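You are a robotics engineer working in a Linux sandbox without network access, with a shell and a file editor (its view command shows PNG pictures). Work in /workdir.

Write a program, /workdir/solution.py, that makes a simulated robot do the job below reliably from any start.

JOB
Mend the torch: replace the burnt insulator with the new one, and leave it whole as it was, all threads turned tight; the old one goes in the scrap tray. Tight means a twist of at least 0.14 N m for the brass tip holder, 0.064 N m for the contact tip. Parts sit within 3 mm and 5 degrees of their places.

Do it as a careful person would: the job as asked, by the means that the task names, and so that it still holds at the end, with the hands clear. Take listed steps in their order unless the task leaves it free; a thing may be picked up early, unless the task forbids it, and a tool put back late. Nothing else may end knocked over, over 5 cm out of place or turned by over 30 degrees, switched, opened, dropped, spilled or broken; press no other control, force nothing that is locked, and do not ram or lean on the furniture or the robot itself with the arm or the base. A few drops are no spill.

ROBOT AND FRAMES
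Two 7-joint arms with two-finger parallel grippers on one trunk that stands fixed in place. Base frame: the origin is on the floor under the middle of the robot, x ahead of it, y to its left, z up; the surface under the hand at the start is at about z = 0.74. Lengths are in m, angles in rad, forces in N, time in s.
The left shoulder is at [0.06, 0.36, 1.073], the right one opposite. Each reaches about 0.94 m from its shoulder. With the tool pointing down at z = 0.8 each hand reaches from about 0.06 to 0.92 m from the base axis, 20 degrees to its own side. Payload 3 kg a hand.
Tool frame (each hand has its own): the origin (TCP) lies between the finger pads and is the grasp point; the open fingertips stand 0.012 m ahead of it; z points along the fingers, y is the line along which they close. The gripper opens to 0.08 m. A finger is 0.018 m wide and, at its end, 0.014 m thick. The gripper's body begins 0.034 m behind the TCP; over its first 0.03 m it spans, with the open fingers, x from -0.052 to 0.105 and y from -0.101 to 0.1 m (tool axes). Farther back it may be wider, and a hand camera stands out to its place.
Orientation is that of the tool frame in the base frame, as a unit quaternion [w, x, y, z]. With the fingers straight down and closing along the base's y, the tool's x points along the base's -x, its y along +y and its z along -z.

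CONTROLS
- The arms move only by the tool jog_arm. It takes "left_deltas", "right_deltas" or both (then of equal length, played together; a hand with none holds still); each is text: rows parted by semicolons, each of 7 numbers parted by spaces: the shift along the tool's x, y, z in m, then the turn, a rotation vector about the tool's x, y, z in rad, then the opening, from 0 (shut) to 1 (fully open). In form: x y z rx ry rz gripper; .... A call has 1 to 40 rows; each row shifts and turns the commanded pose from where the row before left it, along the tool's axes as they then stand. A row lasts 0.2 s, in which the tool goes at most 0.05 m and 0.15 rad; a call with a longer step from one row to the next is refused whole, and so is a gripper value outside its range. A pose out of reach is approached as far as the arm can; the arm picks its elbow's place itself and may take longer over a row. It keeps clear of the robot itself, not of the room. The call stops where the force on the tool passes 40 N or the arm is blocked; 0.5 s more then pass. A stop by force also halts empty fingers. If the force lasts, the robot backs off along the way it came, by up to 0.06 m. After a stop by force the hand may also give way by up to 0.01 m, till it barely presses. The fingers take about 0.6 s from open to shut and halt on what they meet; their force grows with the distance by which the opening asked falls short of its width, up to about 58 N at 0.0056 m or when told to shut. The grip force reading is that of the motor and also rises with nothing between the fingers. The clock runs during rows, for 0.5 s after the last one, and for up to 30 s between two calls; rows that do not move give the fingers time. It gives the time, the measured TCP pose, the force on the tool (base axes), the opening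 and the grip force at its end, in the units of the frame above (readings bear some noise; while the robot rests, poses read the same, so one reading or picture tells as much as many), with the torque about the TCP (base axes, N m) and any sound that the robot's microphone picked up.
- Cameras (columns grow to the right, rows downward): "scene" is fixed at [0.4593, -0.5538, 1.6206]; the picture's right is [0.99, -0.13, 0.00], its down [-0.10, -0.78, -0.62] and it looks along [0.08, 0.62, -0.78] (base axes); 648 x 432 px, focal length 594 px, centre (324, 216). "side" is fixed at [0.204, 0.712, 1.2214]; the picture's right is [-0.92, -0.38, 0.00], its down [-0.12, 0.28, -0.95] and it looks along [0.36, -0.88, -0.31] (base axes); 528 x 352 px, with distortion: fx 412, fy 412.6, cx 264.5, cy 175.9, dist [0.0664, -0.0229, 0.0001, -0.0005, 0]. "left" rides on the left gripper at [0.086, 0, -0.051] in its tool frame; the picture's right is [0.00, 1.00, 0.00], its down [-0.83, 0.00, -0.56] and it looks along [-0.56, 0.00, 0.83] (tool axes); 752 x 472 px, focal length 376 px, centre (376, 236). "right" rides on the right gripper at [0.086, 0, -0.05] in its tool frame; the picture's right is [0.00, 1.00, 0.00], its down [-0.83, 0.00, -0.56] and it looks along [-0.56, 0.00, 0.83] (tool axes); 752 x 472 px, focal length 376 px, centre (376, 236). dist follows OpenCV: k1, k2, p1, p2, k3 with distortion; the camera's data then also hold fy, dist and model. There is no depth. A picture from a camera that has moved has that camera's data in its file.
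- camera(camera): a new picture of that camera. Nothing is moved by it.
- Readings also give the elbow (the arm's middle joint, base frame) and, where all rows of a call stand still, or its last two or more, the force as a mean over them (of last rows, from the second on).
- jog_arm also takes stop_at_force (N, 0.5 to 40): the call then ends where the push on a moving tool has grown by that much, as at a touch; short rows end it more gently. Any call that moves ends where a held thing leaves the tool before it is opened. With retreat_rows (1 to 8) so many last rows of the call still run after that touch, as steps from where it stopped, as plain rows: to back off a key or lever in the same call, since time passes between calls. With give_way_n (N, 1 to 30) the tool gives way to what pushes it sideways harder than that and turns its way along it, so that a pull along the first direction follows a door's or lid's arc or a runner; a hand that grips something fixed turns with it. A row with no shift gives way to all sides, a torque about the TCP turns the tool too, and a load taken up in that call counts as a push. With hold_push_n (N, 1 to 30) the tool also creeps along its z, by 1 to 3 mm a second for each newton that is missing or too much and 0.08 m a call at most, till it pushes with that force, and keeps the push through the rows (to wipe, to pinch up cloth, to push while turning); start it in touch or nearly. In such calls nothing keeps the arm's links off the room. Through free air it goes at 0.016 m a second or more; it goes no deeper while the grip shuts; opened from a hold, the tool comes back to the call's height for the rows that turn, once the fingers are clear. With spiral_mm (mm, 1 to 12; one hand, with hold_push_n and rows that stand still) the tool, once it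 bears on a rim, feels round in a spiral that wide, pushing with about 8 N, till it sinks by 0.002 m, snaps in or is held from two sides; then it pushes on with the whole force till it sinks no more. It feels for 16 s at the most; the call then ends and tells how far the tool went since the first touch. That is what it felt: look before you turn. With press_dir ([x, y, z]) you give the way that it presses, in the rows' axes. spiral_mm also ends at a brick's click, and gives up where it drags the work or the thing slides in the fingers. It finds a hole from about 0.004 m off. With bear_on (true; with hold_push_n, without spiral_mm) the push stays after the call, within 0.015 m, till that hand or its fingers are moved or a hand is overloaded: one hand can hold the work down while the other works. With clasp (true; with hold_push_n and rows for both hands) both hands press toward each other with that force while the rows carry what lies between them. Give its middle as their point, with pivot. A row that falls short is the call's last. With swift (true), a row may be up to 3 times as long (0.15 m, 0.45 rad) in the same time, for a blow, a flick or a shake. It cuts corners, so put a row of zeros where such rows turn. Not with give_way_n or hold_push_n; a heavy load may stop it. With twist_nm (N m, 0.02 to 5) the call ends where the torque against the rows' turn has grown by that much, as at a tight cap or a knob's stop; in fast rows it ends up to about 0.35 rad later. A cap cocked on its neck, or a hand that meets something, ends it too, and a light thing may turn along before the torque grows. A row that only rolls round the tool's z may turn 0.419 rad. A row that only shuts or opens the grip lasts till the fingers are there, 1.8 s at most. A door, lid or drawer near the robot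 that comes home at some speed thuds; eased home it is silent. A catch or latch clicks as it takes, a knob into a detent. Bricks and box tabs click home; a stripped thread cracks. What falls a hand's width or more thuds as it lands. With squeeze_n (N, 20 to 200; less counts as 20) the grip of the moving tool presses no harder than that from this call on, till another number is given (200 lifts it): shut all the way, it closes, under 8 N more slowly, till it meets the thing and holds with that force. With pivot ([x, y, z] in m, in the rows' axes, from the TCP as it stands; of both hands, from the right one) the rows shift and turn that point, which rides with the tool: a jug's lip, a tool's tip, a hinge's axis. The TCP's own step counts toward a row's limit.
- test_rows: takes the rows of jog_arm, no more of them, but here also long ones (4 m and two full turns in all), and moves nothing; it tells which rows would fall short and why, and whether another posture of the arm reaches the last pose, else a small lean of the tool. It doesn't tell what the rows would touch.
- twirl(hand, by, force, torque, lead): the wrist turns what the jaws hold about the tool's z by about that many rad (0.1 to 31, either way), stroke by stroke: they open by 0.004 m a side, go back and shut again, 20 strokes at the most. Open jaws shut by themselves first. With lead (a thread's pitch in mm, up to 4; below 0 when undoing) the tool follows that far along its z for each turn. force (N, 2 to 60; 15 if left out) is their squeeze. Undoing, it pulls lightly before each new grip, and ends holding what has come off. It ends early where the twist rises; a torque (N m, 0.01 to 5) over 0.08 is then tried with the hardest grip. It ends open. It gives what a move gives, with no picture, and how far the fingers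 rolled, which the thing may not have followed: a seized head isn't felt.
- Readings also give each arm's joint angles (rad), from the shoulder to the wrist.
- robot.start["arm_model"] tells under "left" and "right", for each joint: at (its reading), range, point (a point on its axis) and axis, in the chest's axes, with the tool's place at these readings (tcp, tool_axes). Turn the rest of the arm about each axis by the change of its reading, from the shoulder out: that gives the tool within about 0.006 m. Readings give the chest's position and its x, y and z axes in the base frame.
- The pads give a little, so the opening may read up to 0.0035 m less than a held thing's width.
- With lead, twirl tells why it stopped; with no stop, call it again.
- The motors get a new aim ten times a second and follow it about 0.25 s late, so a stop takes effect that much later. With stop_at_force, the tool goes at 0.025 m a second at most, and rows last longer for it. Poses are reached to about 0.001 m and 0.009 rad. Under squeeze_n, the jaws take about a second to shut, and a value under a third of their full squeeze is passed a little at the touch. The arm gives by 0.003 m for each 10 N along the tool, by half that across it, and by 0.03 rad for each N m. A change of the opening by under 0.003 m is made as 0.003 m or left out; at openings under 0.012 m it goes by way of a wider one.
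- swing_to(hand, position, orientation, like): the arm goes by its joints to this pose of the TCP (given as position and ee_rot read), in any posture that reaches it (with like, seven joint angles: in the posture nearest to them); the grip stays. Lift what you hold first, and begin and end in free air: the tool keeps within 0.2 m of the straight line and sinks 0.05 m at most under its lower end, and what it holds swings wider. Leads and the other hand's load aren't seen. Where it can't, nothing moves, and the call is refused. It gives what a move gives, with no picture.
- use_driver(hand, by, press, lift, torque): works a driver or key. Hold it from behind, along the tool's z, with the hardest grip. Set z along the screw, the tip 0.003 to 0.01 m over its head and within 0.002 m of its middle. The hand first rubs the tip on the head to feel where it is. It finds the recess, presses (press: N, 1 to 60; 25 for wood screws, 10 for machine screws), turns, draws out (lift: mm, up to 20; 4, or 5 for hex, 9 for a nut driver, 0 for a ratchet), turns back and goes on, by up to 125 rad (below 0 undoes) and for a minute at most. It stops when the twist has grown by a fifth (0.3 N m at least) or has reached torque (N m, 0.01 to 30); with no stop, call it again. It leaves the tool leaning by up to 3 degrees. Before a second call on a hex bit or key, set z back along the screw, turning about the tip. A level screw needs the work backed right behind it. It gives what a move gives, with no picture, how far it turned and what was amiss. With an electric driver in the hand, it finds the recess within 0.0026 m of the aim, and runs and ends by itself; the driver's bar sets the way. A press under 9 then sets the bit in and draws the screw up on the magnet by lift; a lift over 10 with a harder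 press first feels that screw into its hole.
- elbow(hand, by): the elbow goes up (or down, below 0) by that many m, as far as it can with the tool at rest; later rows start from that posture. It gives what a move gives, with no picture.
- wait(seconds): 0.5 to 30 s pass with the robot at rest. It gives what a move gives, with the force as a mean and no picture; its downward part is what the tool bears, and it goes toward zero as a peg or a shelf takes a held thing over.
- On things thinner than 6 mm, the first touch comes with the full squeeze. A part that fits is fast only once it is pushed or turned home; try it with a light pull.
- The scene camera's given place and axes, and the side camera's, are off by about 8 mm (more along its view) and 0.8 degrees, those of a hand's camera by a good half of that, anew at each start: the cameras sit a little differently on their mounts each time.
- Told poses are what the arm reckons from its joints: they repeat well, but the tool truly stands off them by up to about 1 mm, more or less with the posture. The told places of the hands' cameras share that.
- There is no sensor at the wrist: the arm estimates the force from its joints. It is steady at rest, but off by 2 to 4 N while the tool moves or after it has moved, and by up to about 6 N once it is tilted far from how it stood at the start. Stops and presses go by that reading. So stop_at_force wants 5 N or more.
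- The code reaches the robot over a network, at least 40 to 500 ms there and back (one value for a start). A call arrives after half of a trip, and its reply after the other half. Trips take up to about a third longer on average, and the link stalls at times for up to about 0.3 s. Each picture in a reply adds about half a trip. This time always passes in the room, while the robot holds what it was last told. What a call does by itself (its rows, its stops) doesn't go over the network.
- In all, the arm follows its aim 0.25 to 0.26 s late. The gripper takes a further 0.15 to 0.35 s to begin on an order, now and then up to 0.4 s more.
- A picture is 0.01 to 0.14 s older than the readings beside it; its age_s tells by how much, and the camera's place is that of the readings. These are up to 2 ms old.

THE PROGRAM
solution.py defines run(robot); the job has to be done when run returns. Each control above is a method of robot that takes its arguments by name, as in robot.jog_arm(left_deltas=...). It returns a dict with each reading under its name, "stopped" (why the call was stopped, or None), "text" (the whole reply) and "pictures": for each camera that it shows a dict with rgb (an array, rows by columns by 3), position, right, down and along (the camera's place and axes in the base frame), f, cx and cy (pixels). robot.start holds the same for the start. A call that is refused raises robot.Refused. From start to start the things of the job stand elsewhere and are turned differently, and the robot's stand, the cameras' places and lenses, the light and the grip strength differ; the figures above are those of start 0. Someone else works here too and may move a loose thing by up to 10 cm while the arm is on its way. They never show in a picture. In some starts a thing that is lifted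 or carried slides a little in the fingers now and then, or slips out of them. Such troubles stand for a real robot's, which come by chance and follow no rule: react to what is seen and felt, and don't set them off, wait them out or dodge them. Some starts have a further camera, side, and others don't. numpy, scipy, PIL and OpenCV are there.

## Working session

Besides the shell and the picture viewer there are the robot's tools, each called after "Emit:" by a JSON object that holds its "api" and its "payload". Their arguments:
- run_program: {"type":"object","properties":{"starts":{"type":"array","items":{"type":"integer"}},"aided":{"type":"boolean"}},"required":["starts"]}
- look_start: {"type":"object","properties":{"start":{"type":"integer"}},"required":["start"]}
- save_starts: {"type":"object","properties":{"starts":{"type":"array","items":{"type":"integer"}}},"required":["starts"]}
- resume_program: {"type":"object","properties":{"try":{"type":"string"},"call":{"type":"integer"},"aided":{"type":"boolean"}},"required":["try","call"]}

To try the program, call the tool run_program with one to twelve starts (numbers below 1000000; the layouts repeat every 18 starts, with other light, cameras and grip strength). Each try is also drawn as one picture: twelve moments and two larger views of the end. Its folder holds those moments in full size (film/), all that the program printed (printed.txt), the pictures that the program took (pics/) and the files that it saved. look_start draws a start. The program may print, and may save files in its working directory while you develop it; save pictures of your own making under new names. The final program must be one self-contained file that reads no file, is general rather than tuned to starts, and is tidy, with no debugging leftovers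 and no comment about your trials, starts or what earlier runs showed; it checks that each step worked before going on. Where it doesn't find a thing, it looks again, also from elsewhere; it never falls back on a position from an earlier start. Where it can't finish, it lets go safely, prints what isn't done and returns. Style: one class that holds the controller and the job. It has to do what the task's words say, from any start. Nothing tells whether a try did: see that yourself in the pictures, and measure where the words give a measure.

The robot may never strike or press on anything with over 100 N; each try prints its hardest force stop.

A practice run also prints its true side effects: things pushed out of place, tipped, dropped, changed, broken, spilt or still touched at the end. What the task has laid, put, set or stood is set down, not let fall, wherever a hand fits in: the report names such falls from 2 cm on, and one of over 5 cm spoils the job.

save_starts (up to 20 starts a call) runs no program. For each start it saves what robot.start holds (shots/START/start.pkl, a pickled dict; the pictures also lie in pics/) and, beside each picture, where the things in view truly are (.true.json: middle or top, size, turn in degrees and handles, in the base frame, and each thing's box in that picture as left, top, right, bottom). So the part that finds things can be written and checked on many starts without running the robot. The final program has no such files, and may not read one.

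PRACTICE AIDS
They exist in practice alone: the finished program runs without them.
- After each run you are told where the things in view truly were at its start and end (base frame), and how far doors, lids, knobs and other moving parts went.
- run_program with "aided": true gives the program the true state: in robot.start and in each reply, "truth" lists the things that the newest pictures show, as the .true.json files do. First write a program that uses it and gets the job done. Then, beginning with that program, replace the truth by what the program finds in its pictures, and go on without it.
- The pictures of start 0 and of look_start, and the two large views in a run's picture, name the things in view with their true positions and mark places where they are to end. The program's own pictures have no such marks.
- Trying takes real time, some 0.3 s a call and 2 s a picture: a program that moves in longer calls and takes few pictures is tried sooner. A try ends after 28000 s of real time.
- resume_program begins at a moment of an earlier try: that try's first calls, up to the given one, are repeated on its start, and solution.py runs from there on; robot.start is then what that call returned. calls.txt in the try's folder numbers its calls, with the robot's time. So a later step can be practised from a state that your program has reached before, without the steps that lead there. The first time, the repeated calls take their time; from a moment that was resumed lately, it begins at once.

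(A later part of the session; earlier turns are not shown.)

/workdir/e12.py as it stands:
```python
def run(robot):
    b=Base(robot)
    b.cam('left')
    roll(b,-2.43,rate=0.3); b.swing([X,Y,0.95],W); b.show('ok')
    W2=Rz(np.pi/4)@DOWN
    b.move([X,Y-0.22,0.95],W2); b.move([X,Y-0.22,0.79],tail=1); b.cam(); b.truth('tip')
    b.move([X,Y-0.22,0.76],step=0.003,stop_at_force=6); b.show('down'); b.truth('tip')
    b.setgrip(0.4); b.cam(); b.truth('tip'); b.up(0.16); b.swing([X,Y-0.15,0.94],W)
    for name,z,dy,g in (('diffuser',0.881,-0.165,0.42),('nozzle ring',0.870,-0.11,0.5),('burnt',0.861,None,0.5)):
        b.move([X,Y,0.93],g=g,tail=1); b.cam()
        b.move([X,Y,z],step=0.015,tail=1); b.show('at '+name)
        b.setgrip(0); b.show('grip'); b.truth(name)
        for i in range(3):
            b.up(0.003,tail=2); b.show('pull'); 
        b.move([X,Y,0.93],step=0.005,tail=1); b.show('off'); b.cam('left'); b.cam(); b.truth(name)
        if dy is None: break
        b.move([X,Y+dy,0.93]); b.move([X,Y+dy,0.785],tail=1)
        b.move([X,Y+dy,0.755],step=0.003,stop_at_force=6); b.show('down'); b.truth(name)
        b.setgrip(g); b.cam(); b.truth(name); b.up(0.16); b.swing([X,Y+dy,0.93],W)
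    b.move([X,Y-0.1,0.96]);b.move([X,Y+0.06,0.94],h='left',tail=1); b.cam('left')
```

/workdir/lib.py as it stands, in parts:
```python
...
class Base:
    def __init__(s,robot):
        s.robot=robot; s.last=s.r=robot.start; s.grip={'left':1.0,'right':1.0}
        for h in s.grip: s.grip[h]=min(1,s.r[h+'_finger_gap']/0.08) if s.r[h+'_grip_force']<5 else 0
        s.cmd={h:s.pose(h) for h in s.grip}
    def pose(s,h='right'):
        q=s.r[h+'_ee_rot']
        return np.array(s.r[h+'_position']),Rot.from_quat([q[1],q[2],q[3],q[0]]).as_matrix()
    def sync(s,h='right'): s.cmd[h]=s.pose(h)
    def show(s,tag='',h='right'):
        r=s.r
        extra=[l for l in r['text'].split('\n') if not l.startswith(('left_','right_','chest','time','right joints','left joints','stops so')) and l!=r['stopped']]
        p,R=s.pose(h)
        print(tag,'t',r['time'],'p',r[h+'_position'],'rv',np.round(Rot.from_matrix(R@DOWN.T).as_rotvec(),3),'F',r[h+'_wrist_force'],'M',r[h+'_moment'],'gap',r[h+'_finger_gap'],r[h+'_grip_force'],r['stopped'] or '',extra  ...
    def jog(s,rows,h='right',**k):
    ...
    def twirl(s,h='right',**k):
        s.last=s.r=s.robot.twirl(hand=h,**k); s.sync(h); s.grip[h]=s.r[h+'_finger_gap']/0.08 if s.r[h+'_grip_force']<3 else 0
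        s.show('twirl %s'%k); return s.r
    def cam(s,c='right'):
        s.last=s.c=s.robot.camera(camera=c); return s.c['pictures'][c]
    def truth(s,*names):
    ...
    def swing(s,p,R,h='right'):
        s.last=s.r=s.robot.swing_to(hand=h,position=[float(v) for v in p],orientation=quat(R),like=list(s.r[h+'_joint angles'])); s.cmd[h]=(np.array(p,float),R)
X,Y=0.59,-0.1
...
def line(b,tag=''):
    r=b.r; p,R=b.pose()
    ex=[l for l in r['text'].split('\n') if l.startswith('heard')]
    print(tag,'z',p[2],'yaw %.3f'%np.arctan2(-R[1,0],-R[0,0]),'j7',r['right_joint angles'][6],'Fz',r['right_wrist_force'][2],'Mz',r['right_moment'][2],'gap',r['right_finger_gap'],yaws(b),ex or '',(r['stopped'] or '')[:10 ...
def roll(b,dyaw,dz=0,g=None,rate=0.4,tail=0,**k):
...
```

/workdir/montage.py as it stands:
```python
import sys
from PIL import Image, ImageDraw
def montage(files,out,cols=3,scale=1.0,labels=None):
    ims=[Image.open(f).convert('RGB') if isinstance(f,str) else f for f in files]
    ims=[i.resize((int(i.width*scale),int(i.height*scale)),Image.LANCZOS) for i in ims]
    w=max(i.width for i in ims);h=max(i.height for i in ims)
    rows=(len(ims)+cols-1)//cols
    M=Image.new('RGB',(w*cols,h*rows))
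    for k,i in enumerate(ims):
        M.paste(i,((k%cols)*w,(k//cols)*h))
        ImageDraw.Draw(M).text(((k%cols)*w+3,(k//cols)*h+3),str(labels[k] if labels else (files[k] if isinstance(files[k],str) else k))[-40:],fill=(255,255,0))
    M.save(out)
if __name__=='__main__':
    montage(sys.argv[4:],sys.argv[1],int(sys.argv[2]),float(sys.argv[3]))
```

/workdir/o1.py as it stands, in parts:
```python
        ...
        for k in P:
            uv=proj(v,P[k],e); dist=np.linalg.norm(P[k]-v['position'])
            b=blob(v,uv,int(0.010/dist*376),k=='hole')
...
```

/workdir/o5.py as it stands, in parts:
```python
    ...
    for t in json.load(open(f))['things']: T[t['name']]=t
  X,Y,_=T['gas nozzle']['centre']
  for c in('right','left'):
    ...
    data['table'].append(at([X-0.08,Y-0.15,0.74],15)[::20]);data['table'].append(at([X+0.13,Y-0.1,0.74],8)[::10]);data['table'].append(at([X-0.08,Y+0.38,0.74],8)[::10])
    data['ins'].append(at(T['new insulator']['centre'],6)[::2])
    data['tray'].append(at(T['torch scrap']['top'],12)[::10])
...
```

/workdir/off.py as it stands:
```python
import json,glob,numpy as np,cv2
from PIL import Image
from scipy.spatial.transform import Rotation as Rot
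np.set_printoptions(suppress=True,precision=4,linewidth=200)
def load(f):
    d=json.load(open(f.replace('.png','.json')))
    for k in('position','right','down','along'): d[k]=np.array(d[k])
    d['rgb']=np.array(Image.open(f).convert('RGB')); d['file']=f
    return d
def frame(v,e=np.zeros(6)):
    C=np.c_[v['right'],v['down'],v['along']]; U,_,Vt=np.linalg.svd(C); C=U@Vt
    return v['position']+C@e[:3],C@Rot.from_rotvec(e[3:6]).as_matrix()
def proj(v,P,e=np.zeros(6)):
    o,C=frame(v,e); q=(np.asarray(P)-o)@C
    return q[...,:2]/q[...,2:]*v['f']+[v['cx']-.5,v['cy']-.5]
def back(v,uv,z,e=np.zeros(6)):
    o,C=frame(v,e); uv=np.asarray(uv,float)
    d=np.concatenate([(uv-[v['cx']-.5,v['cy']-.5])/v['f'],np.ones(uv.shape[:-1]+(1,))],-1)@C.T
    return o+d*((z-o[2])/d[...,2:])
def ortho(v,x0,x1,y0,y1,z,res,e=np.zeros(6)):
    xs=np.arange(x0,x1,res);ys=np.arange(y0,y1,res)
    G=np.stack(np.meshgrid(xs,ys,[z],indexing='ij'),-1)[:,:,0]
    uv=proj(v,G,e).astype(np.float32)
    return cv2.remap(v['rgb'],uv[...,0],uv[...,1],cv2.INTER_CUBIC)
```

```bash
mkdir -p /workdir/old && cd /workdir && mv e?.py e??.py o1.py old/ && cat > main.py <<'E'
"""Mends a welding torch: strips its head onto the rack, scraps the burnt insulator, rebuilds the head on the new one.

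A pose is (x, y, z, yaw, lean): the fingers point down, lean about their closing line and turn about the vertical.
"""
from collections import namedtuple
from types import SimpleNamespace

import cv2
import numpy as np
from scipy.ndimage import gaussian_filter1d, map_coordinates
from scipy.optimize import least_squares
from scipy.spatial.transform import Rotation

# rims: (height over its foot, radius); home: height of its foot on the torch; grip: height of the TCP over its foot;
# width: what the fingers meet there; peg: its place along the rack.
Part = namedtuple("Part", "name rims home grip width peg")
INSULATOR_RIMS = ((0, .0135), (.011, .0135), (.020, .010))
NOZZLE = Part("gas nozzle", ((0, .0135), (.046, .0135), (.069, .0098)), .867, .037, .027, -.110)
HOLDER = Part("tip holder", ((0, .0095), (.025, .0095), (.040, .006), (.051, .0035)), .883, .0195, .019, 0.)
DIFFUSER = Part("diffuser", ((0, .0105), (.018, .0105)), .865, .016, .021, .055)
RING = Part("nozzle ring", ((0, .014), (.011, .014)), .856, .0138, .028, .110)
BURNT = Part("burnt insulator", INSULATOR_RIMS, .845, .015, .027, None)
NEW = Part("new insulator", INSULATOR_RIMS, .845, .015, .027, None)

TABLE, TRAY_FLOOR, PLATE_TOP, RACK_TOP, TRAY_RIM, STUB_TOP, TORCH_TOP = .740, .744, .748, .752, .770, .8915, .936
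RACK_HALF, PLATE_HALF, PLATE_AHEAD, TRAY_HALF = (.135, .022), (.0816, .05), .0516, (.06, .045)
PEG_HEIGHT, RACK_HOLE, MOUTH_RADIUS = .007, -.055, .00785
PITCH, THREAD_LENGTH = .0015, .0045
TIP_GRIP, TIP_WIDTH = .922, .012
HOLDER_TWIST, TIP_TWIST = .16, .085

SHOULDER = {"left": np.array([.06, .36, 1.073]), "right": np.array([.06, -.36, 1.073])}
YAW_RANGE = {"left": (-3.3, 1.75), "right": (-1.75, 3.3)}
REST = {"left": (.42, .40, 1.15, 0, 0), "right": (.42, -.40, 1.15, 0, 0)}
FINGER_ROW = 325
FULL_SQUEEZE, LIGHT_SQUEEZE = 200, 22

# Colours, as bounds on the logarithms of red/green, blue/green and green, less those of the table.
COLOURS = {
    "table": ((-.09, .09), (-.07, .07), (-.9, .6)),
    "blue": ((-3, .1), (.35, 3), (-3, 3)),
    "red": ((.5, 5), (-.15, .3), (-3, 3)),
    "green": ((-3, -.4), (-3, -.2), (-3, 3)),
    "copper": ((.5, 2), (-1.2, -.25), (-3, .3)),
    "orange": ((.65, 1.3), (-4, -.8), (-.3, 3)),
    "paper": ((.14, .32), (-.02, .11), (.1, 3)),
    "beige": ((.14, .45), (-1.2, -.10), (-1.3, 3)),
}


class TorchRepair:
    def __init__(self, robot):
        self.robot = robot
        self.reading = robot.start
        self.hand = "right"
        self.aim = {hand: self.measured(hand) for hand in SHOULDER}
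        self.aim_is_exact = {hand: False for hand in SHOULDER}
        self.gap = {hand: .08 for hand in SHOULDER}
        self.mount = {hand: np.zeros(6) for hand in SHOULDER}
        self.calibrated = set()
        self.torch = self.rack = None
        self.scenery = {}
        self.places = {}
        self.held = None
        self.to_do = []

    # ------------------------------------------------------------------ moving

    @staticmethod
    def rotation(poses):
        """The tool's axes at a pose, or at each of several."""
        angles = np.asarray(poses, float)[..., 3:5]
        return Rotation.from_euler("ZY", angles + [0, np.pi]).as_matrix()

    @staticmethod
    def bearing(hand, places):
        """The direction from the shoulder to a place."""
        offset = np.asarray(places, float)[..., :2] - SHOULDER[hand][:2]
        return np.arctan2(offset[..., 1], offset[..., 0])

    def measured(self, hand=None):
        hand = hand or self.hand
        position = self.reading[hand + "_position"]
        axes = Rotation.from_quat(np.roll(self.reading[hand + "_ee_rot"], -1)).as_matrix()
        roll = self.reading[hand + "_joint angles"][6]
        rough = self.bearing(hand, position) + (roll if hand == "left" else -roll)
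        yaw = rough + (np.arctan2(-axes[0, 1], axes[1, 1]) - rough + np.pi) % (2 * np.pi) - np.pi
        return np.array([*position, yaw, np.arctan2(axes[2, 0], -axes[2, 2])])

    def reachable(self, hand, poses):
        poses = np.atleast_2d(poses)
        along = self.rotation(poses)[:, :, 2]
        flange = poses[:, :3] - .207 * along - SHOULDER[hand]
        lengthwise = (flange * along).sum(1)
        crosswise = np.linalg.norm(flange - lengthwise[:, None] * along, axis=1)
        stretch = np.hypot(lengthwise, crosswise - .088)
        roll = poses[:, 3] - self.bearing(hand, poses)
        low, high = YAW_RANGE[hand]
        spare = .3 * np.abs(poses[:, 4])
        return (stretch < .695) & (stretch > .27) & (roll >= low + spare) & (roll <= high - spare)

    def go(self, pose=None, z=None, yaw=None, step=.04, turn=.14, **options):
        """Moves the working hand in a straight line. Tells whether it got there without a stop."""
        start = self.aim[self.hand]
        goal = np.array(start if pose is None else pose, float)
        goal[2] = goal[2] if z is None else z
        goal[3] = goal[3] if yaw is None else yaw
        change = goal - start
        count = max(1, int(np.ceil(max(np.linalg.norm(change[:3]) / step, np.linalg.norm(change[3:]) / turn))))
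        path = np.linspace(start, goal, count + 1)
        axes = self.rotation(path)
        shifts = np.einsum("nij,ni->nj", axes[:-1], np.diff(path[:, :3], axis=0))
        turns = Rotation.from_matrix(axes[:-1].transpose(0, 2, 1) @ axes[1:]).as_rotvec()
        for first in range(0, count, 40):
            self.jog(np.hstack([shifts, turns])[first:first + 40], **options)
            if self.reading["stopped"]:
                gone = (self.measured() - start) @ change / max(change @ change, 1e-12)
                self.aim[self.hand] = start + np.clip(gone, 0, 1) * change
                self.aim_is_exact[self.hand] = False
                return False
        self.aim[self.hand] = goal
        return True

    def jog(self, steps, **options):
        rows = [[*step, self.gap[self.hand] / .08] for step in steps]
        text = ";".join(" ".join(f"{value:.7f}" for value in row) for row in rows)
        self.reading = self.robot.jog_arm(**{self.hand + "_deltas": text}, **options)

    def reset_aim(self):
        """After a stop the robot's own aim is not known exactly: gives it the present one again, in free air."""
        if not self.aim_is_exact[self.hand]:
            pose = self.aim[self.hand]
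            orientation = np.roll(Rotation.from_matrix(self.rotation(pose)).as_quat(), 1)
            self.reading = self.robot.swing_to(hand=self.hand, position=pose[:3].tolist(),
                                               orientation=orientation.tolist(),
                                               like=list(self.reading[self.hand + "_joint angles"]))
            self.aim_is_exact[self.hand] = True

    def travel(self, pose):
        """Goes up, across and down to a pose, as low as what stands on the table allows."""
        pose = np.array(pose, float)
        start = self.aim[self.hand]
        path = np.linspace(start, pose, 30)
        for height in np.arange(max(start[2], pose[2]), 1.3, .015):
            path[:, 2] = height - .015
            if self.clearance(path, self.gap[self.hand]).min() > .012:
                break
        if height > start[2] + .001:
            self.go(z=height)
        self.reset_aim()
        arrived = self.go(pose, z=height) and (height < pose[2] + .001 or self.go(pose))
        if not arrived or np.linalg.norm(self.measured()[:3] - pose[:3]) > .005:
            raise RuntimeError(f"the {self.hand} hand did not get to {pose[:3].round(3)}")

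    def use(self, hand):
        """Makes this hand the working one, with the other out of its way."""
        if hand != self.hand:
            self.travel(REST[self.hand])
            self.hand = hand

    def set_gap(self, gap):
        if abs(gap - self.gap[self.hand]) > 1e-4:
            self.gap[self.hand] = gap
            self.jog([np.zeros(6)])

    def shut(self, squeeze=FULL_SQUEEZE):
        self.gap[self.hand] = 0.
        self.jog([np.zeros(6)], squeeze_n=squeeze)

    def grips(self, width):
        return -.0045 < self.reading[self.hand + "_finger_gap"] - width < .0015

    def push(self):
        """The force with which the hand bears down."""
        return self.reading[self.hand + "_wrist_force"][2]

    def lower(self, z, step=.0015):
        """Feels its way down to a height. Gives how far above it the hand came to rest."""
        free = self.push()
        for _ in range(4):
            self.go(z=z, step=step, stop_at_force=6)
            short = self.measured()[2] - z
            if short < .0012 or self.push() - free > 3:
                break
        return short

    # ------------------------------------------------------------------ what stands in the way

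    @staticmethod
    def point_on(frame, ahead, aside=0.):
        """The place (x, y) that lies so far ahead and to the left in a frame (x, y, heading)."""
        cos, sin = np.cos(frame[2]), np.sin(frame[2])
        return np.array([frame[0] + cos * ahead - sin * aside, frame[1] + sin * ahead + cos * aside])

    def block(self, frame, ahead, aside, half, top, rounding=0.):
        return (*self.point_on(frame, ahead, aside), frame[2], *half, rounding, top)

    def obstacles(self):
        """Upright blocks: x, y, heading, half length, half width, rounding, top."""
        blocks = [block for group in self.scenery.values() for block in group]
        if self.torch is not None:
            blocks += [self.block(self.torch, PLATE_AHEAD, 0, PLATE_HALF, PLATE_TOP),
                       self.block(self.torch, 0, 0, (0, 0), TORCH_TOP + .004, .015),
                       self.block(self.torch, .025, 0, (.025, .010), .820),
                       self.block(self.torch, .062, 0, (.013, .024), .805),
                       self.block(self.torch, .096, 0, (.018, .012), .797, .003),
                       self.block(self.rack, 0, 0, RACK_HALF, RACK_TOP)]
            blocks += [self.block(self.torch, ahead, aside, (0, 0), .7505, .005)
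                       for ahead in (-.018, .121) for aside in (-.038, .038)]
        for part, place in self.places.items():
            for height, radius in part.rims:
                centre = place.foot + height * place.axis
                top = centre[2] + radius * np.hypot(*place.axis[:2]) + .003
                blocks.append((*centre[:2], 0, 0, 0, radius + .001, top))
        return blocks

    @staticmethod
    def shell(*spans, spacing=.008):
        """Points all over the faces of a box."""
        ticks = [np.linspace(low, high, int(np.ceil(abs(high - low) / spacing)) + 1) for low, high in spans]
        points = np.stack(np.meshgrid(*ticks), -1).reshape(-1, 3)
        return points[np.isclose(points[:, :, None], np.array(spans)).any(axis=(1, 2))]

    def hand_points(self, gap):
        """The outside of the gripper, its camera and what it holds, in the tool's axes."""
        inner = (self.held.part.width if self.held else gap) / 2
        finger = self.shell((-.009, .009), (0, 1e-2), (-.034, .012), spacing=.0046)
        thickness = np.interp(finger[:, 2], [-.034, -.006], [.027, .0145])
        finger[:, 1] = inner + finger[:, 1] * 100 * thickness
        palm = self.shell((-.021, .021), (-.103, .103), (-.1, -.034), spacing=.011)
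        palm[:, 0] *= np.interp(palm[:, 2], [-.065, -.034], [1.5, 1])
        points = [finger, finger * [1, -1, 1], palm,
                  self.shell((-.053, -.029), (-.019, .019), (-.09, -.045), spacing=.015),
                  self.shell((.072, .114), (-.02, .02), (-.09, -.047), spacing=.014),
                  self.shell((.03, .08), (-.008, .008), (-.1, -.07), spacing=.016),
                  self.shell((-.05, .05), (-.05, .05), (-.24, -.1), spacing=.022)]
        if self.held:
            points.append(self.rim_points(self.held.part, self.held.foot, self.held.axis, 8))
        return np.vstack(points)

    def room(self, points, blocks):
        """How far each point is from the nearest block. A gap over a top counts sixfold, as heights are well known."""
        room = 6 * (points[..., 2] - TABLE)
        flat = points.reshape(-1, 3)
        low, high = flat.min(0), flat.max(0)
        for x, y, heading, half_length, half_width, rounding, top in blocks:
            span = np.hypot(half_length, half_width) + rounding + .1
            if low[2] > top + .02 or (low[:2] - span > (x, y)).any() or (high[:2] + span < (x, y)).any():
                continue
            near = points[..., 2] < top + .02
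            dx, dy, dz = (points[near] - (x, y, top)).T
            ahead = np.abs(dx * np.cos(heading) + dy * np.sin(heading)) - half_length
            aside = np.abs(dy * np.cos(heading) - dx * np.sin(heading)) - half_width
            beside = np.hypot(ahead.clip(0), aside.clip(0)) + np.maximum(ahead, aside).clip(None, 0) - rounding
            room[near] = np.minimum(room[near], np.maximum(beside, 6 * dz))
        return room

    def clearance(self, poses, gap, loaded=True):
        held, self.held = self.held, self.held if loaded else None
        points = self.hand_points(gap)
        self.held = held
        poses = np.atleast_2d(poses)
        return self.room(poses[:, None, :3] + points @ self.rotation(poses).transpose(0, 2, 1), self.obstacles()).min(1)

    def choose(self, hand, poses, gap, cost=0., enough=.009):
        """The index of the pose in reach that best weighs clearance against cost, and its clearance."""
        poses = np.array(poses, float)
        clearance = np.full(len(poses), -1.)
        within = np.flatnonzero(self.reachable(hand, poses))
        for chunk in np.array_split(within, len(within) // 200 + 1):
            if len(chunk):
                clearance[chunk] = self.clearance(poses[chunk], gap, loaded=False)
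        roll = poses[:, 3] - self.bearing(hand, poses) - np.mean(YAW_RANGE[hand])
        merit = np.minimum(clearance, enough) + .03 * clearance.clip(None, .04) - .0003 * np.abs(roll) - cost
        best = int(np.argmax(np.where(clearance > .001, merit, -9)))
        return best, clearance[best]

    # ------------------------------------------------------------------ seeing

    def view(self, picture, hand):
        logs = np.log(cv2.GaussianBlur(picture["rgb"].astype(np.float32), (0, 0), .7) + 4)
        tint = np.dstack([logs[..., 0] - logs[..., 1], logs[..., 2] - logs[..., 1], logs[..., 1]])
        sample = tint[:FINGER_ROW:4, ::4].reshape(-1, 3)
        greenish = sample[(np.abs(sample[:, 0] + .25) < .15) & (np.abs(sample[:, 1] + .13) < .12)]
        table = np.median(greenish, axis=0) if len(greenish) > 200 else np.array([-.2, -.1, 4.7])
        axes = Rotation.from_matrix(np.column_stack([picture[key] for key in ("right", "down", "along")])).as_matrix()
        return SimpleNamespace(hand=hand, rgb=picture["rgb"].astype(np.float32), tint=tint - table.astype(np.float32),
                               origin=np.array(picture["position"]), axes=axes, focal=picture["f"],
                               centre=np.array([picture["cx"], picture["cy"]]) - .5)

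    def look(self, pose=None):
        if pose is not None:
            self.travel(pose)
        return self.view(self.robot.camera(camera=self.hand)["pictures"][self.hand], self.hand)

    def camera(self, view, mount=None):
        mount = self.mount[view.hand] if mount is None else mount
        return view.origin + view.axes @ mount[:3], view.axes @ Rotation.from_rotvec(mount[3:]).as_matrix()

    def project(self, view, points, mount=None):
        origin, axes = self.camera(view, mount)
        local = (np.asarray(points) - origin) @ axes
        return local[..., :2] / local[..., 2:].clip(.005) * view.focal + view.centre

    def on_level(self, view, pixels, z):
        """Where the lines of sight through these pixels meet a height."""
        origin, axes = self.camera(view)
        rays = np.insert((np.asarray(pixels, float) - view.centre) / view.focal, 2, 1, axis=-1) @ axes.T
        return origin + rays * (z - origin[2]) / rays[..., 2:].clip(None, -1e-3)

    @staticmethod
    def in_view(view, pixels, border=4):
        return ((pixels > border) & (pixels < [view.rgb.shape[1] - border, FINGER_ROW - border])).all(-1)

    @staticmethod
    def sample(image, pixels):
        return map_coordinates(image, [pixels[..., 1], pixels[..., 0]], order=1, mode="nearest")

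    @staticmethod
    def mask(view, colour):
        low, high = np.array(COLOURS[colour]).T
        mask = ((view.tint > low) & (view.tint < high)).all(-1).astype(np.uint8)
        mask[FINGER_ROW:] = 0
        return mask

    def share(self, views, colour, points):
        """For each row of points, the share that shows this colour, averaged over the views."""
        shares = []
        for view in views:
            pixels = self.project(view, points)
            seen = self.sample(self.mask(view, colour).astype(np.float32), pixels) * self.in_view(view, pixels)
            shares.append(seen.mean(-1))
        return np.mean(shares, axis=0)

    def patches(self, view, colour, z, join=3):
        """The outlines of this colour's patches, laid on a height, largest first; and whether each is wholly seen."""
        mask = cv2.morphologyEx(self.mask(view, colour), cv2.MORPH_OPEN, np.ones((2, 2)))
        mask = cv2.morphologyEx(mask, cv2.MORPH_CLOSE, np.ones((join, join)))
        found = []
        for contour in cv2.findContours(mask, cv2.RETR_EXTERNAL, cv2.CHAIN_APPROX_SIMPLE)[0]:
            if cv2.contourArea(contour) > 25:
                outline = self.on_level(view, contour[:, 0], z)[:, :2].astype(np.float32)
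                found.append(SimpleNamespace(outline=outline, area=cv2.contourArea(outline), pixels=contour[:, 0],
                                             whole=self.in_view(view, contour[:, 0], 2).all()))
        return sorted(found, key=lambda patch: -patch.area)

    def find_box(self, views, colour, z, half, slack):
        """The frame (x, y, heading of its length) of a rectangle of this colour and size, or None."""
        for view in views:
            for patch in self.patches(view, colour, z, join=7)[:3]:
                centre, size, angle = cv2.minAreaRect(patch.outline)
                if patch.whole and np.abs(np.sort(size)[::-1] - 2 * np.array(half)).max() < slack:
                    return np.array([*centre, np.radians(angle + (90 if size[1] > size[0] else 0))])
        return None

    def overviews(self):
        """Pictures of the table from above, each from somewhere else."""
        for x, y, yaw in ((.45, -.05, 0), (.5, .1, .7), (.58, -.3, 1.2), (.3, -.1, 0), (.65, -.05, 2.6), (.5, -.4, -.6)):
            hand = self.hand
            if not self.held:
                self.use("right")
            side = 1 if self.hand == "right" else -1
            yield self.look((x, side * y, 1.15, side * yaw, .2))

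    # ------------------------------------------------------------------ the fixed things

    def find_torch(self, views):
        """The frame of the torch (its axis, heading to its clamp), from the copper column seen in two views."""
        grid = np.mgrid[.3:.95:.003, -.5:.4:.003].reshape(2, -1).T
        columns = np.stack([np.insert(grid, 2, z, axis=1) for z in np.linspace(.875, .92, 6)], axis=1)
        shares = np.sort([self.share([view], "copper", columns) for view in views], axis=0)[-2:].sum(0)
        if shares.max() < 1.3:
            return None
        best = grid[np.argmax(cv2.GaussianBlur(shares.reshape(-1, 300), (0, 0), 2))]
        headings = np.radians(np.arange(-180, 180, 2))
        clamps = np.array([[[*self.point_on((*best, heading), .062, aside), .797] for aside in np.linspace(-.03, .03, 13)]
                           for heading in headings])
        orange = self.share(views, "orange", clamps)
        weights = np.clip(orange - .7 * orange.max(), 0, None)
        return np.array([*best, np.angle(weights @ np.exp(1j * headings))]) if orange.max() > .1 else None

    def outlines(self, torch, rack, mouth):
        """Edges to fit: points, outward normals, colour channel, and +1 where the inside is the brighter."""
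        def rectangle(frame, ahead, half, z):
            points, normals = [], []
            for axis in (0, 1):
                for sign in (-1, 1):
                    for offset in np.arange(.005 - half[1 - axis], half[1 - axis] - .004, .005):
                        local = np.roll([sign * half[axis], offset], axis)
                        points.append([*self.point_on(frame, ahead + local[0], local[1]), z])
                        normals.append([*self.point_on((0, 0, frame[2]), *np.roll([sign, 0], axis)), 0])
            return np.array(points), np.array(normals)

        angles = np.linspace(0, 2 * np.pi, 32, endpoint=False)
        ring = np.column_stack([np.cos(angles), np.sin(angles), 0 * angles])
        edges = [(*rectangle(rack, 0, RACK_HALF, RACK_TOP), 2, 1),
                 (*rectangle(torch, PLATE_AHEAD, PLATE_HALF, PLATE_TOP), 2, 1)]
        if mouth is not None:
            edges.append((ring * MOUTH_RADIUS + [*mouth, TORCH_TOP], ring, 0, -1))
        return edges

    def trace(self, view, points, normals, channel, sign, reach):
        """Looks for the edge within reach of each point. Gives which were found, where, and the normals there."""
        pixels = self.project(view, points)
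        tangents = self.project(view, points + 1e-4 * np.cross([0, 0, 1], normals)) - pixels
        across = tangents[:, ::-1] * [1, -1] / np.linalg.norm(tangents, axis=1, keepdims=True).clip(1e-9)
        across *= np.sign(((self.project(view, points + 1e-4 * normals) - pixels) * across).sum(1, keepdims=True))
        seen = np.flatnonzero(self.in_view(view, pixels, 8))
        if not len(seen):
            return seen, pixels[seen], across[seen]
        distance = np.median(np.linalg.norm(points[seen] - view.origin, axis=1))
        limit = max(2.5, reach * view.focal / distance)
        steps = np.arange(-limit - 2, limit + 2.01, .25)
        profiles = self.sample(view.rgb[..., channel], pixels[seen, None] + steps[:, None] * across[seen, None])
        slopes = (-4 * sign * gaussian_filter1d(profiles, 3, axis=1, order=1))[:, 8:-8]
        peak = slopes.argmax(1)
        good = (slopes.max(1) > 5) & (peak > 0) & (peak < slopes.shape[1] - 1)
        seen, peak, slopes = seen[good], peak[good], slopes[good]
        before, at, after = (slopes[np.arange(len(peak)), peak + shift] for shift in (-1, 0, 1))
        offsets = steps[8 + peak] + .125 * (before - after) / np.minimum(before - 2 * at + after, -1e-9)
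        return seen, pixels[seen] + offsets[:, None] * across[seen], across[seen]

    def adjust(self, views, reaches, mouth=None, move_things=True):
        """Fits the working camera's mount, and the torch, rack and nozzle mouth, to the edges in these views."""
        state = np.r_[self.mount[self.hand], self.torch, self.rack, (0, 0) if mouth is None else mouth]
        free = 6 if not move_things else 12 if mouth is None else 14

        def edges_at(values):
            values = np.r_[values, state[free:]]
            return self.outlines(values[6:9], values[9:12], None if mouth is None else values[12:])

        def errors(values):
            edges = edges_at(values)
            return [((self.project(view, edges[kind][0][seen], values[:6]) - pixels) * across).sum(1)
                    for view, kind, seen, pixels, across in traces]

        for reach in reaches:
            traces = [(view, kind, *self.trace(view, *edge, reach))
                      for view in views for kind, edge in enumerate(edges_at(state[:free]))]
            state[:free] = least_squares(lambda values: np.r_[np.concatenate(errors(values)), values[:6] / .005],
                                         state[:free], loss="cauchy", f_scale=.5, x_scale=1e-3, max_nfev=15).x
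            self.mount[self.hand] = state[:6].copy()
        self.torch, self.rack = state[6:9], state[9:12]
        fitting = np.zeros(3)
        for (_, kind, *_), error in zip(traces, errors(state[:free])):
            fitting[kind] += (np.abs(error) < 1).sum()
        return state[12:], fitting

    def find_mouth(self, views):
        """The middle of the nozzle's mouth: a bright rim round a dark bore."""
        centres = np.mgrid[-.009:.0091:.0005, -.009:.0091:.0005].reshape(2, -1).T + self.torch[:2]
        ring = self.outlines(self.torch, self.rack, (0, 0))[2][1]
        contrast = np.zeros(len(centres))
        for view in views:
            for radius, sign in ((MOUTH_RADIUS + .001, 1), (MOUTH_RADIUS - .001, -1)):
                pixels = self.project(view, np.insert(centres, 2, TORCH_TOP, axis=1)[:, None] + radius * ring)
                contrast += sign * self.sample(np.log(view.rgb[..., 0] + 10), pixels).mean(1)
        return centres[np.argmax(contrast)]

    def survey(self):
        """Finds the torch and the rack, first roughly, then to a fraction of a millimetre."""
        views = [self.view(self.robot.start["pictures"][hand], hand) for hand in ("right", "left")]
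        self.hand = "left"
        self.use("right")
        for view in self.overviews():
            views.insert(0, view)
            torch, self.rack = self.find_torch(views), self.find_box(views, "blue", RACK_TOP, RACK_HALF, .025)
            if torch is not None and self.rack is not None:
                break
        else:
            raise RuntimeError("the torch and its rack were not found")
        self.torch = torch
        self.note_scenery(views[0])
        for turn in (0, .4):
            over_torch = [self.look((*self.torch[:2], .98, self.bearing("right", self.torch) + yaw - turn, 0))
                          for yaw in (-.9, .4, 1.6, 2.8)]
            over_rack = [self.look((*self.rack[:2], .93, self.bearing("right", self.rack) + yaw - turn, 0))
                         for yaw in (3.1, 1.6, 0)]
            close = over_torch + over_rack
            self.adjust(close + views[:1], (.009, .006, .004, .002))
            mouth, fitting = self.adjust(close, (.0015, .001, .001), self.find_mouth(over_torch))
            if (fitting > (150, 100, 70)).all():
                break
        else:
            raise RuntimeError("the torch and its rack could not be measured")
        self.axis = mouth
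        ends = np.array([[*self.point_on(self.rack, sign * RACK_HOLE), RACK_TOP] for sign in (1, -1)])
        brightness = sum(self.sample(view.tint[..., 2], self.project(view, ends)) for view in over_rack[::2])
        self.rack[2] += np.pi * (brightness[0] > brightness[1])
        self.calibrated.add("right")
        self.note_scenery(views[0])

    def calibrate_left(self):
        """Fits the left camera's mount to the torch's plate and the rack, whose places are known by now."""
        if "left" not in self.calibrated:
            self.use("left")
            place = (min(self.torch[0], .62), self.torch[1] + .08)
            views = [self.look((*place, 1.03, yaw, 0)) for yaw in (-.2, -1.4, -2.6)]
            self.adjust(views, (.009, .006, .004, .002, .0015), move_things=False)
            self.calibrated.add("left")

    def note_scenery(self, view):
        """Notes the tray, the green label plate and the leaflet, as far as this view shows them."""
        tray = self.find_box([view], "red", TRAY_RIM - .004, TRAY_HALF, .025)
        if tray is not None:
            self.tray = tray
            self.scenery["tray"] = [self.block(tray, 0, 0, TRAY_HALF, TRAY_FLOOR)] + [
                wall for sign in (-1, 1) for wall in (
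                    self.block(tray, sign * TRAY_HALF[0], 0, (.005, TRAY_HALF[1]), TRAY_RIM + .003),
                    self.block(tray, 0, sign * TRAY_HALF[1], (TRAY_HALF[0], .005), TRAY_RIM + .003))]
        for patch in self.patches(view, "green", TABLE + .004, join=7)[:1]:
            if patch.whole and patch.area > .001:
                centre, size, angle = cv2.minAreaRect(patch.outline)
                self.scenery["label"] = [(*centre, np.radians(angle), size[0] / 2, size[1] / 2, .004, TABLE + .015)]
        for patch in self.patches(view, "paper", TABLE)[:1]:
            corners = cv2.approxPolyDP(cv2.convexHull(patch.outline), .006, True)[:, 0].astype(float)
            sides = np.roll(corners, -1, axis=0) - corners
            middles = corners + sides / 2
            lengths = np.linalg.norm(sides, axis=1)
            distances = np.where(lengths > .2, np.linalg.norm(middles - self.torch[:2], axis=1), 9)
            foot = np.argmin(distances)
            if patch.area > .03 and distances[foot] < .5 and "leaflet" not in self.scenery:
                frame = np.array([*middles[foot], np.arctan2(sides[foot, 0], -sides[foot, 1])])
                if (self.point_on(frame, 1) - frame[:2]) @ (corners.mean(0) - frame[:2]) < 0:
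                    frame[2] += np.pi
                half_width = max(lengths[foot], .42 - lengths[foot] / 2) / 2 + .03
                self.scenery["leaflet"] = [self.block(frame, .15 + (depth - .006) / 2, 0,
                                                      (.15 - (depth - .006) / 2, half_width), TABLE + height)
                                           for depth, height in ((0, .05), (.018, .11), (.04, .19), (.07, .28))]
        return tray is not None

    # ------------------------------------------------------------------ loose parts

    @staticmethod
    def rim_points(part, foot, axis, count=48):
        """Points round the rims of a part."""
        first = np.cross(axis, [.01, 1, .02] if abs(axis[1]) < .9 else [1, 0, 0])
        first /= np.linalg.norm(first)
        angles = np.linspace(0, 2 * np.pi, count, endpoint=False)[:, None]
        ring = np.cos(angles) * first + np.sin(angles) * np.cross(axis, first)
        return np.vstack([foot + height * axis + radius * ring for height, radius in part.rims])

    def floor_at(self, xy):
        """The height of the table, or of the plate, rack or tray, at a place."""
        floors = [block for block in self.obstacles() if block[6] in (TRAY_FLOOR, PLATE_TOP, RACK_TOP)]
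        return max([block[6] for block in floors if self.room(np.array([[*xy, TABLE + .001]]), [block])[0] < 0],
                   default=TABLE)

    def spot(self, view, part, near=None):
        """The patch of this view that is most like the part, or None."""
        height, radius = part.rims[-1][0], part.rims[0][1]
        best = None
        for patch in self.patches(view, "beige", TABLE + height / 2):
            hull = cv2.convexHull(patch.outline)
            middle = np.array([*cv2.minEnclosingCircle(hull)[0], TABLE + height / 2])
            size = cv2.contourArea(hull) / (np.pi * radius ** 2)
            leaflet = self.room(middle[None], self.scenery.get("leaflet", []))[0]
            if not patch.whole or not .35 < size < 2.6 or leaflet < 0 or patch.area < .45 * cv2.contourArea(hull):
                continue
            if self.hidden(view.origin, middle, [block for block in self.obstacles() if block[6] > TORCH_TOP]):
                continue
            if near is not None and np.linalg.norm(middle[:2] - near[:2]) > .025:
                continue
            if best is None or abs(size - 1.3) < abs(best.size - 1.3):
                best = SimpleNamespace(view=view, pixels=patch.pixels, middle=middle, size=size)
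        return best

    def hidden(self, eye, points, blocks):
        """The share of these points that the blocks hide from the eye."""
        points = np.atleast_2d(points)
        lines = points[:, None] + np.linspace(0, 1, 120)[1:, None] * (eye - points)[:, None]
        return (self.room(lines, blocks) < 0).any(1).mean()

    def fit_part(self, part, sightings, upright=False):
        """The place (foot, axis) at which the part's outline best matches these patches, and the misfit."""
        angles = np.linspace(0, 2 * np.pi, 24, endpoint=False)
        ways = np.array([np.cos(angles), np.sin(angles)])
        middle = sightings[-1].middle
        half = part.rims[-1][0] / 2

        def place(values, seed):
            axis = (seed * Rotation.from_rotvec([values[3], values[4], 0])).apply([0, 0, 1])
            if upright:
                return np.array([*values[:2], self.floor_at(middle[:2])]), np.array([0, 0, 1.])
            return values[:3] - half * axis, axis

        def errors(values, seed):
            rims = self.rim_points(part, *place(values, seed))
            gaps = [((self.project(seen.view, rims) @ ways).max(0) - (seen.pixels @ ways).max(0) - values[5])
                    * np.linalg.norm(seen.view.origin - middle) / seen.view.focal for seen in sightings]
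            sunk = (rims[:, 2].min() - self.floor_at(middle[:2])) / 10
            return np.r_[np.concatenate(gaps), sunk, values[5] * 1e-4] * 1000

        seeds = [Rotation.identity()]
        if not upright:
            seeds += [Rotation.from_euler("Y", np.pi)]
            seeds += [Rotation.from_euler("ZY", [heading, np.pi / 2]) for heading in np.arange(6) * np.pi / 3]
        fits = [least_squares(errors, np.r_[middle, 0, 0, 0], args=(seed,), loss="cauchy", f_scale=.4, max_nfev=30,
                              x_scale=[1e-3, 1e-3, 1e-3, .1, .1, 1]) for seed in seeds]
        best = int(np.argmin([fit.cost for fit in fits]))
        foot, axis = place(fits[best].x, seeds[best])
        return SimpleNamespace(foot=foot, axis=axis, misfit=np.percentile(np.abs(fits[best].fun), 70) / 1000)

    def viewpoints(self, middle):
        """The hand and two poses from which it sees a place closely, from two sides, with little in the way."""
        rim = middle + .014 * np.array([[1, 0, 0], [0, 1, 0], [-1, 0, 0], [0, -1, 0], [0, 0, .5]])
        tall = [block for block in self.obstacles() if block[6] > TRAY_RIM]
        choices = []
        for hand in ("right", "left"):
            poses = np.array([(0, 0, 0, yaw, lean) for yaw in np.arange(-4.2, 4.3, .3) for lean in (-.3, 0, .3)] * 2)
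            distances = np.repeat([.15, .22], len(poses) // 2)
            axes = self.rotation(poses)
            eyes = middle - distances[:, None] * (axes @ [-.56, 0, .83])
            poses[:, :3] = eyes - axes @ [.086, 0, -.051]
            usable = self.reachable(hand, poses)
            usable[usable] = self.clearance(poses[usable] - [0, 0, .01, 0, 0], .08) > .015 if usable.any() else False
            if usable.sum() > 1:
                poses, eyes, distances = poses[usable], eyes[usable], distances[usable]
                costs = np.array([4 * self.hidden(eye, rim, tall) for eye in eyes]) + 4 * distances + .3 * np.abs(poses[:, 4])
                sights = (eyes - middle) / distances[:, None]
                pairs = (costs + costs[:, None] + 4 * np.clip(sights @ sights.T - .7, 0, None)
                         + .05 * np.abs(poses[:, 3] - poses[:, 3, None]))
                first, second = np.unravel_index(pairs.argmin(), pairs.shape)
                choices.append((pairs.min() + .8 * (hand == "left"), hand, poses[[first, second]]))
        if not choices:
            raise RuntimeError("a part lies where neither hand can look at it")
        return min(choices, key=lambda choice: choice[0])[1:]

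    def locate(self, part):
        """Searches the table for a loose part and measures how it lies."""
        self.places.pop(part, None)
        for view in self.overviews():
            self.note_scenery(view)
            seen = self.spot(view, part)
            if seen is None:
                continue
            hand, poses = self.viewpoints(seen.middle)
            self.work_with(hand)
            self.set_gap(.08)
            poses = sorted(poses, key=lambda pose: abs(pose[3] - self.aim[hand][3]))
            sightings = [self.spot(self.look(pose), part, seen.middle) for pose in poses]
            if all(sightings):
                place = self.fit_part(part, sightings)
                if place.axis[2] > np.cos(.17):
                    place = self.fit_part(part, sightings, upright=True)
                print("LOCATED", part.name, place.foot, place.axis, place.misfit)
                if place.misfit < .001:
                    return place
        raise RuntimeError(f"the {part.name} was not found")

    def work_with(self, hand):
        if hand == "left":
            self.calibrate_left()
        self.use(hand)

    def plan_grasp(self, part, place):
        """The hand, pose and width with which to take a loose part; `plain` if it can go to the torch from there."""
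        options = []
        tilt = np.arccos(place.axis[2].clip(-1, 1))
        across = np.arctan2(place.axis[1], place.axis[0])
        yaws = np.arange(-4.2, 4.3, .1) if tilt < .1 else across + np.pi * np.arange(-2, 3)
        grips = [(part.grip, part.width, 0)] + [(.026, .020, .004)] * (part.rims == INSULATOR_RIMS)
        for height, width, extra in grips:
            centre = place.foot + (height - .009) * place.axis
            for yaw in yaws:
                for lean in np.arange(-.75, .76, .15).round(2):
                    lowest = .012 * np.cos(lean) + .009 * abs(np.sin(lean))
                    z = centre[2] + lowest - .003
                    cost = extra + .005 * abs(lean) + .002 * (lean != 0)
                    options.append((*centre[:2], z, yaw, lean, width, cost))
        options = np.array(options)
        plans = []
        for hand in ("right", "left"):
            for width in np.unique(options[:, 5]):
                some = options[options[:, 5] == width]
                for spare in (.012, .007):
                    best, clearance = self.choose(hand, some[:, :5], width + spare, some[:, 6], .007)
                    merit = min(clearance, .007) - some[best, 6] - .003 * (hand == "left") - .001 * (spare < .01)
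                    if clearance > .001:
                        plain = hand == "right" and tilt < .1 and some[best, 6] == 0
                        plans.append(SimpleNamespace(hand=hand, pose=some[best, :5], width=width, gap=width + spare,
                                                     plain=plain, merit=merit, clearance=clearance))
        if not plans:
            raise RuntimeError(f"the {part.name} lies where neither hand can take it")
        return max(plans, key=lambda plan: plan.merit)

    def free_spot(self):
        """A place on the bare table, near the torch, with room round it for either hand."""
        grid = np.mgrid[.42:.7:.01, -.2:.2:.01].reshape(2, -1).T
        poses = np.column_stack([grid, np.tile([TABLE + .015, 0, 0], (len(grid), 1))])
        within = self.reachable("left", poses) & self.reachable("right", poses)
        room = self.room(np.insert(grid, 2, TABLE + .002, axis=1), self.obstacles() + [(0, 0, 0, 0, 0, 0, 2)])
        room = self.room(np.insert(grid, 2, TABLE + .1, axis=1), [(*block[:6], 2) for block in self.obstacles()])
        merit = np.minimum(room, .09) - .1 * np.linalg.norm(grid - self.torch[:2], axis=1) - ~within
        return np.array([*grid[np.argmax(merit)], TABLE])

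    def pick_up(self, part):
        """Takes a loose part so that it can go on the torch, by way of a free spot where it lies awkwardly."""
        for _ in range(6):
            place = self.locate(part)
            plan = self.plan_grasp(part, place)
            print("PLAN", plan)
            self.places[part] = place
            self.work_with(plan.hand)
            self.set_gap(plan.gap)
            seen = self.spot(self.look(plan.pose + [0, 0, .07, 0, 0]), part, place.foot)
            del self.places[part]
            if seen is None:
                continue
            if not self.take(part, plan.pose, place, plan.width):
                continue
            self.go(z=plan.pose[2] + .03, step=.01)
            if plan.plain:
                return
            self.set_down(self.free_spot())
        raise RuntimeError(f"the {part.name} could not be picked up")

    # ------------------------------------------------------------------ taking and putting

    def take(self, part, pose, place, width=None):
        """From right above, goes down to a part and grips it. Tells whether it is in the fingers."""
        width = width or part.width
        if self.lower(pose[2], step=.005) > .003:
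            self.go(z=pose[2] + .06, step=.01)
            return False
        before = self.measured()
        self.shut()
        if not self.grips(width):
            self.set_gap(width + .012)
            self.go(z=pose[2] + .06, step=.01)
            return False
        axes = self.rotation(pose)
        self.held = SimpleNamespace(part=part, width=width, foot=(place.foot - before[:3]) @ axes * [1, 0, 1],
                                    axis=place.axis @ axes)
        return True

    def poses_over(self, foot, yaws):
        """The poses, one for each yaw, at which the held part stands upright with its foot at a place."""
        lean = np.arctan2(self.held.axis[0], -self.held.axis[2])
        poses = np.array([(0, 0, 0, yaw, lean) for yaw in yaws])
        poses[:, :3] = foot - self.rotation(poses) @ self.held.foot
        return poses

    def let_go(self, spare=.009):
        self.set_gap(self.held.width + spare)
        self.held = None

    def set_down(self, foot, guide=0.):
        """Stands the held part at a place, over a peg of this height if there is one."""
        part = self.held.part
        poses = self.poses_over(foot, np.arange(-4.2, 4.3, .1))
        best, clearance = self.choose(self.hand, poses, self.held.width + .012, enough=.012)
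        if clearance <= .001:
            raise RuntimeError(f"there is no room to set the {part.name} down")
        pose = poses[best]
        self.travel(pose + [0, 0, guide + .008, 0, 0])
        self.look()
        short = self.lower(pose[2])
        print("SET", part.name, short, self.measured() - pose, clearance)
        stands = self.measured()[:3] + self.rotation(pose) @ self.held.foot
        self.let_go()
        self.go(z=pose[2] + part.rims[-1][0] - part.grip + .022, step=.008)
        self.places[part] = SimpleNamespace(foot=np.r_[stands[:2], foot[2]], axis=np.array([0, 0, 1.]), pose=pose)

    def work_yaw(self):
        return self.bearing("right", self.axis) + 1.1

    def on_torch(self, height):
        return SimpleNamespace(foot=np.r_[self.axis, height], axis=np.array([0, 0, 1.]))

    def take_off(self, part):
        """Takes the topmost part off the torch."""
        pose = np.array([*self.axis, part.home + part.grip, self.work_yaw(), 0])
        self.use("right")
        self.travel([*pose[:2], TORCH_TOP + .03, *pose[3:]])
        self.set_gap(part.width + .012)
        self.go(z=max(part.home + part.rims[-1][0], STUB_TOP) + .016)
        if part is HOLDER:
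            self.unscrew(pose)
        elif not self.take(part, pose, self.on_torch(part.home)):
            raise RuntimeError(f"the {part.name} could not be gripped on the torch")
        clear = self.top_under(part) - part.home + pose[2]
        self.go(z=min(clear, pose[2] + .026), step=.003)
        self.go(z=clear + .012, step=.008)
        self.look()
        if not self.grips(part.width):
            raise RuntimeError(f"the {part.name} did not come off")

    @staticmethod
    def top_under(part):
        """The top of what a part goes over on the torch."""
        return TORCH_TOP if part is NOZZLE else STUB_TOP

    def stroke(self, start, end, z, squeeze):
        """One turn of the wrist on the tip holder: back with open fingers, grip, and round from yaw to yaw."""
        self.set_gap(HOLDER.width + .009)
        self.go(yaw=start, turn=.4)
        self.shut(squeeze)
        if not self.grips(HOLDER.width):
            raise RuntimeError("the tip holder is not between the fingers")
        self.go(z=z, yaw=end, turn=.4)

    def is_fast(self):
        """Tries what the fingers grip with a light pull, and tells whether it stayed."""
        z = self.aim[self.hand][2]
        before, push = self.measured()[2], self.push()
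        self.go(z=z + .004, step=.002)
        rise, pull = self.measured()[2] - before, push - self.push()
        print("PULL", rise, pull)
        self.go(z=z, step=.002)
        return rise < .002

    def unscrew(self, pose):
        low, high = self.bearing("right", self.axis) + YAW_RANGE["right"]
        if self.lower(pose[2], step=.005) > .003:
            raise RuntimeError("the fingers could not get down to the tip holder")
        for count in range(1, 10):
            rise = min(THREAD_LENGTH, count * PITCH * (high - low) / (2 * np.pi))
            self.stroke(low, high, pose[2] + rise, FULL_SQUEEZE)
            if rise == THREAD_LENGTH and not self.is_fast():
                self.held = SimpleNamespace(part=HOLDER, width=HOLDER.width, axis=np.array([0, 0, -1.]),
                                            foot=np.array([0, 0, HOLDER.grip]))
                return
        raise RuntimeError("the tip holder does not come loose")

    def screw_on(self):
        """Runs the tip holder, which the hand has set on its thread, down to its seat."""
        low, high = self.bearing("right", self.axis) + YAW_RANGE["right"]
        home = HOLDER.home + HOLDER.grip
        lead = PITCH * (high - low) / (2 * np.pi)
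        self.go(z=home + THREAD_LENGTH - lead - .0007, yaw=low, turn=.3)
        self.held = None
        for count in range(2, 6):
            self.stroke(high, low, home + max(0, THREAD_LENGTH - count * lead - .0007), LIGHT_SQUEEZE)
            self.look()
        self.shut()
        if not self.is_fast():
            raise RuntimeError("the tip holder's thread did not take")

    def tighten(self, name, z, width, twist=None):
        """Proves the twist, if one is given; then turns on till the pads slip, so that nothing backs off."""
        yaw = self.work_yaw()
        self.set_gap(.028)
        self.go([*self.axis, z, yaw, 0], step=.01)
        if twist:
            for _ in range(3):
                self.reading = self.robot.twirl(hand="right", by=1.5, force=58, torque=twist, lead=PITCH * 1000)
                print("TWIRL", name, self.reading["text"][-200:])
                self.aim["right"], self.aim_is_exact["right"] = self.measured(), False
                self.gap["right"] = .0
                self.set_gap(.028)
                self.go(z=TORCH_TOP + .02, step=.01)
                self.aim["right"][:2] = self.axis
                self.aim["right"][4] = 0
                proved = "rose" in str(self.reading["stopped"])
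                self.reset_aim()
                self.go([*self.axis, z, yaw, 0], step=.01)
                break
        self.shut()
        if not self.grips(width):
            raise RuntimeError(f"the {name} is not between the fingers")
        self.go(yaw=yaw - 1.2, turn=.08)
        print("TIGHT", name, self.reading["right_moment"], self.reading["text"][-100:])
        self.set_gap(.028)

    def put_on(self):
        """Sets the held part in its place on the torch."""
        part = self.held.part
        yaw = self.bearing("right", self.axis) + YAW_RANGE["right"][1] if part is HOLDER else self.work_yaw()
        pose = self.poses_over(np.r_[self.axis, part.home], [yaw])[0]
        self.travel([*pose[:2], pose[2] + TORCH_TOP + .015 - part.home, *pose[3:]])
        self.go(z=pose[2] + self.top_under(part) + .005 - part.home, step=.01)
        self.look()
        if part is HOLDER:
            short = self.lower(pose[2] + THREAD_LENGTH - .0007)
            print("ON", part.name, short, self.measured() - pose)
            self.screw_on()
            self.tighten("tip holder", HOLDER.home + HOLDER.grip, HOLDER.width, HOLDER_TWIST)
            self.tighten("contact tip", TIP_GRIP, TIP_WIDTH, TIP_TWIST)
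            self.tighten("tip holder", HOLDER.home + HOLDER.grip, HOLDER.width)
        else:
            short = self.lower(pose[2])
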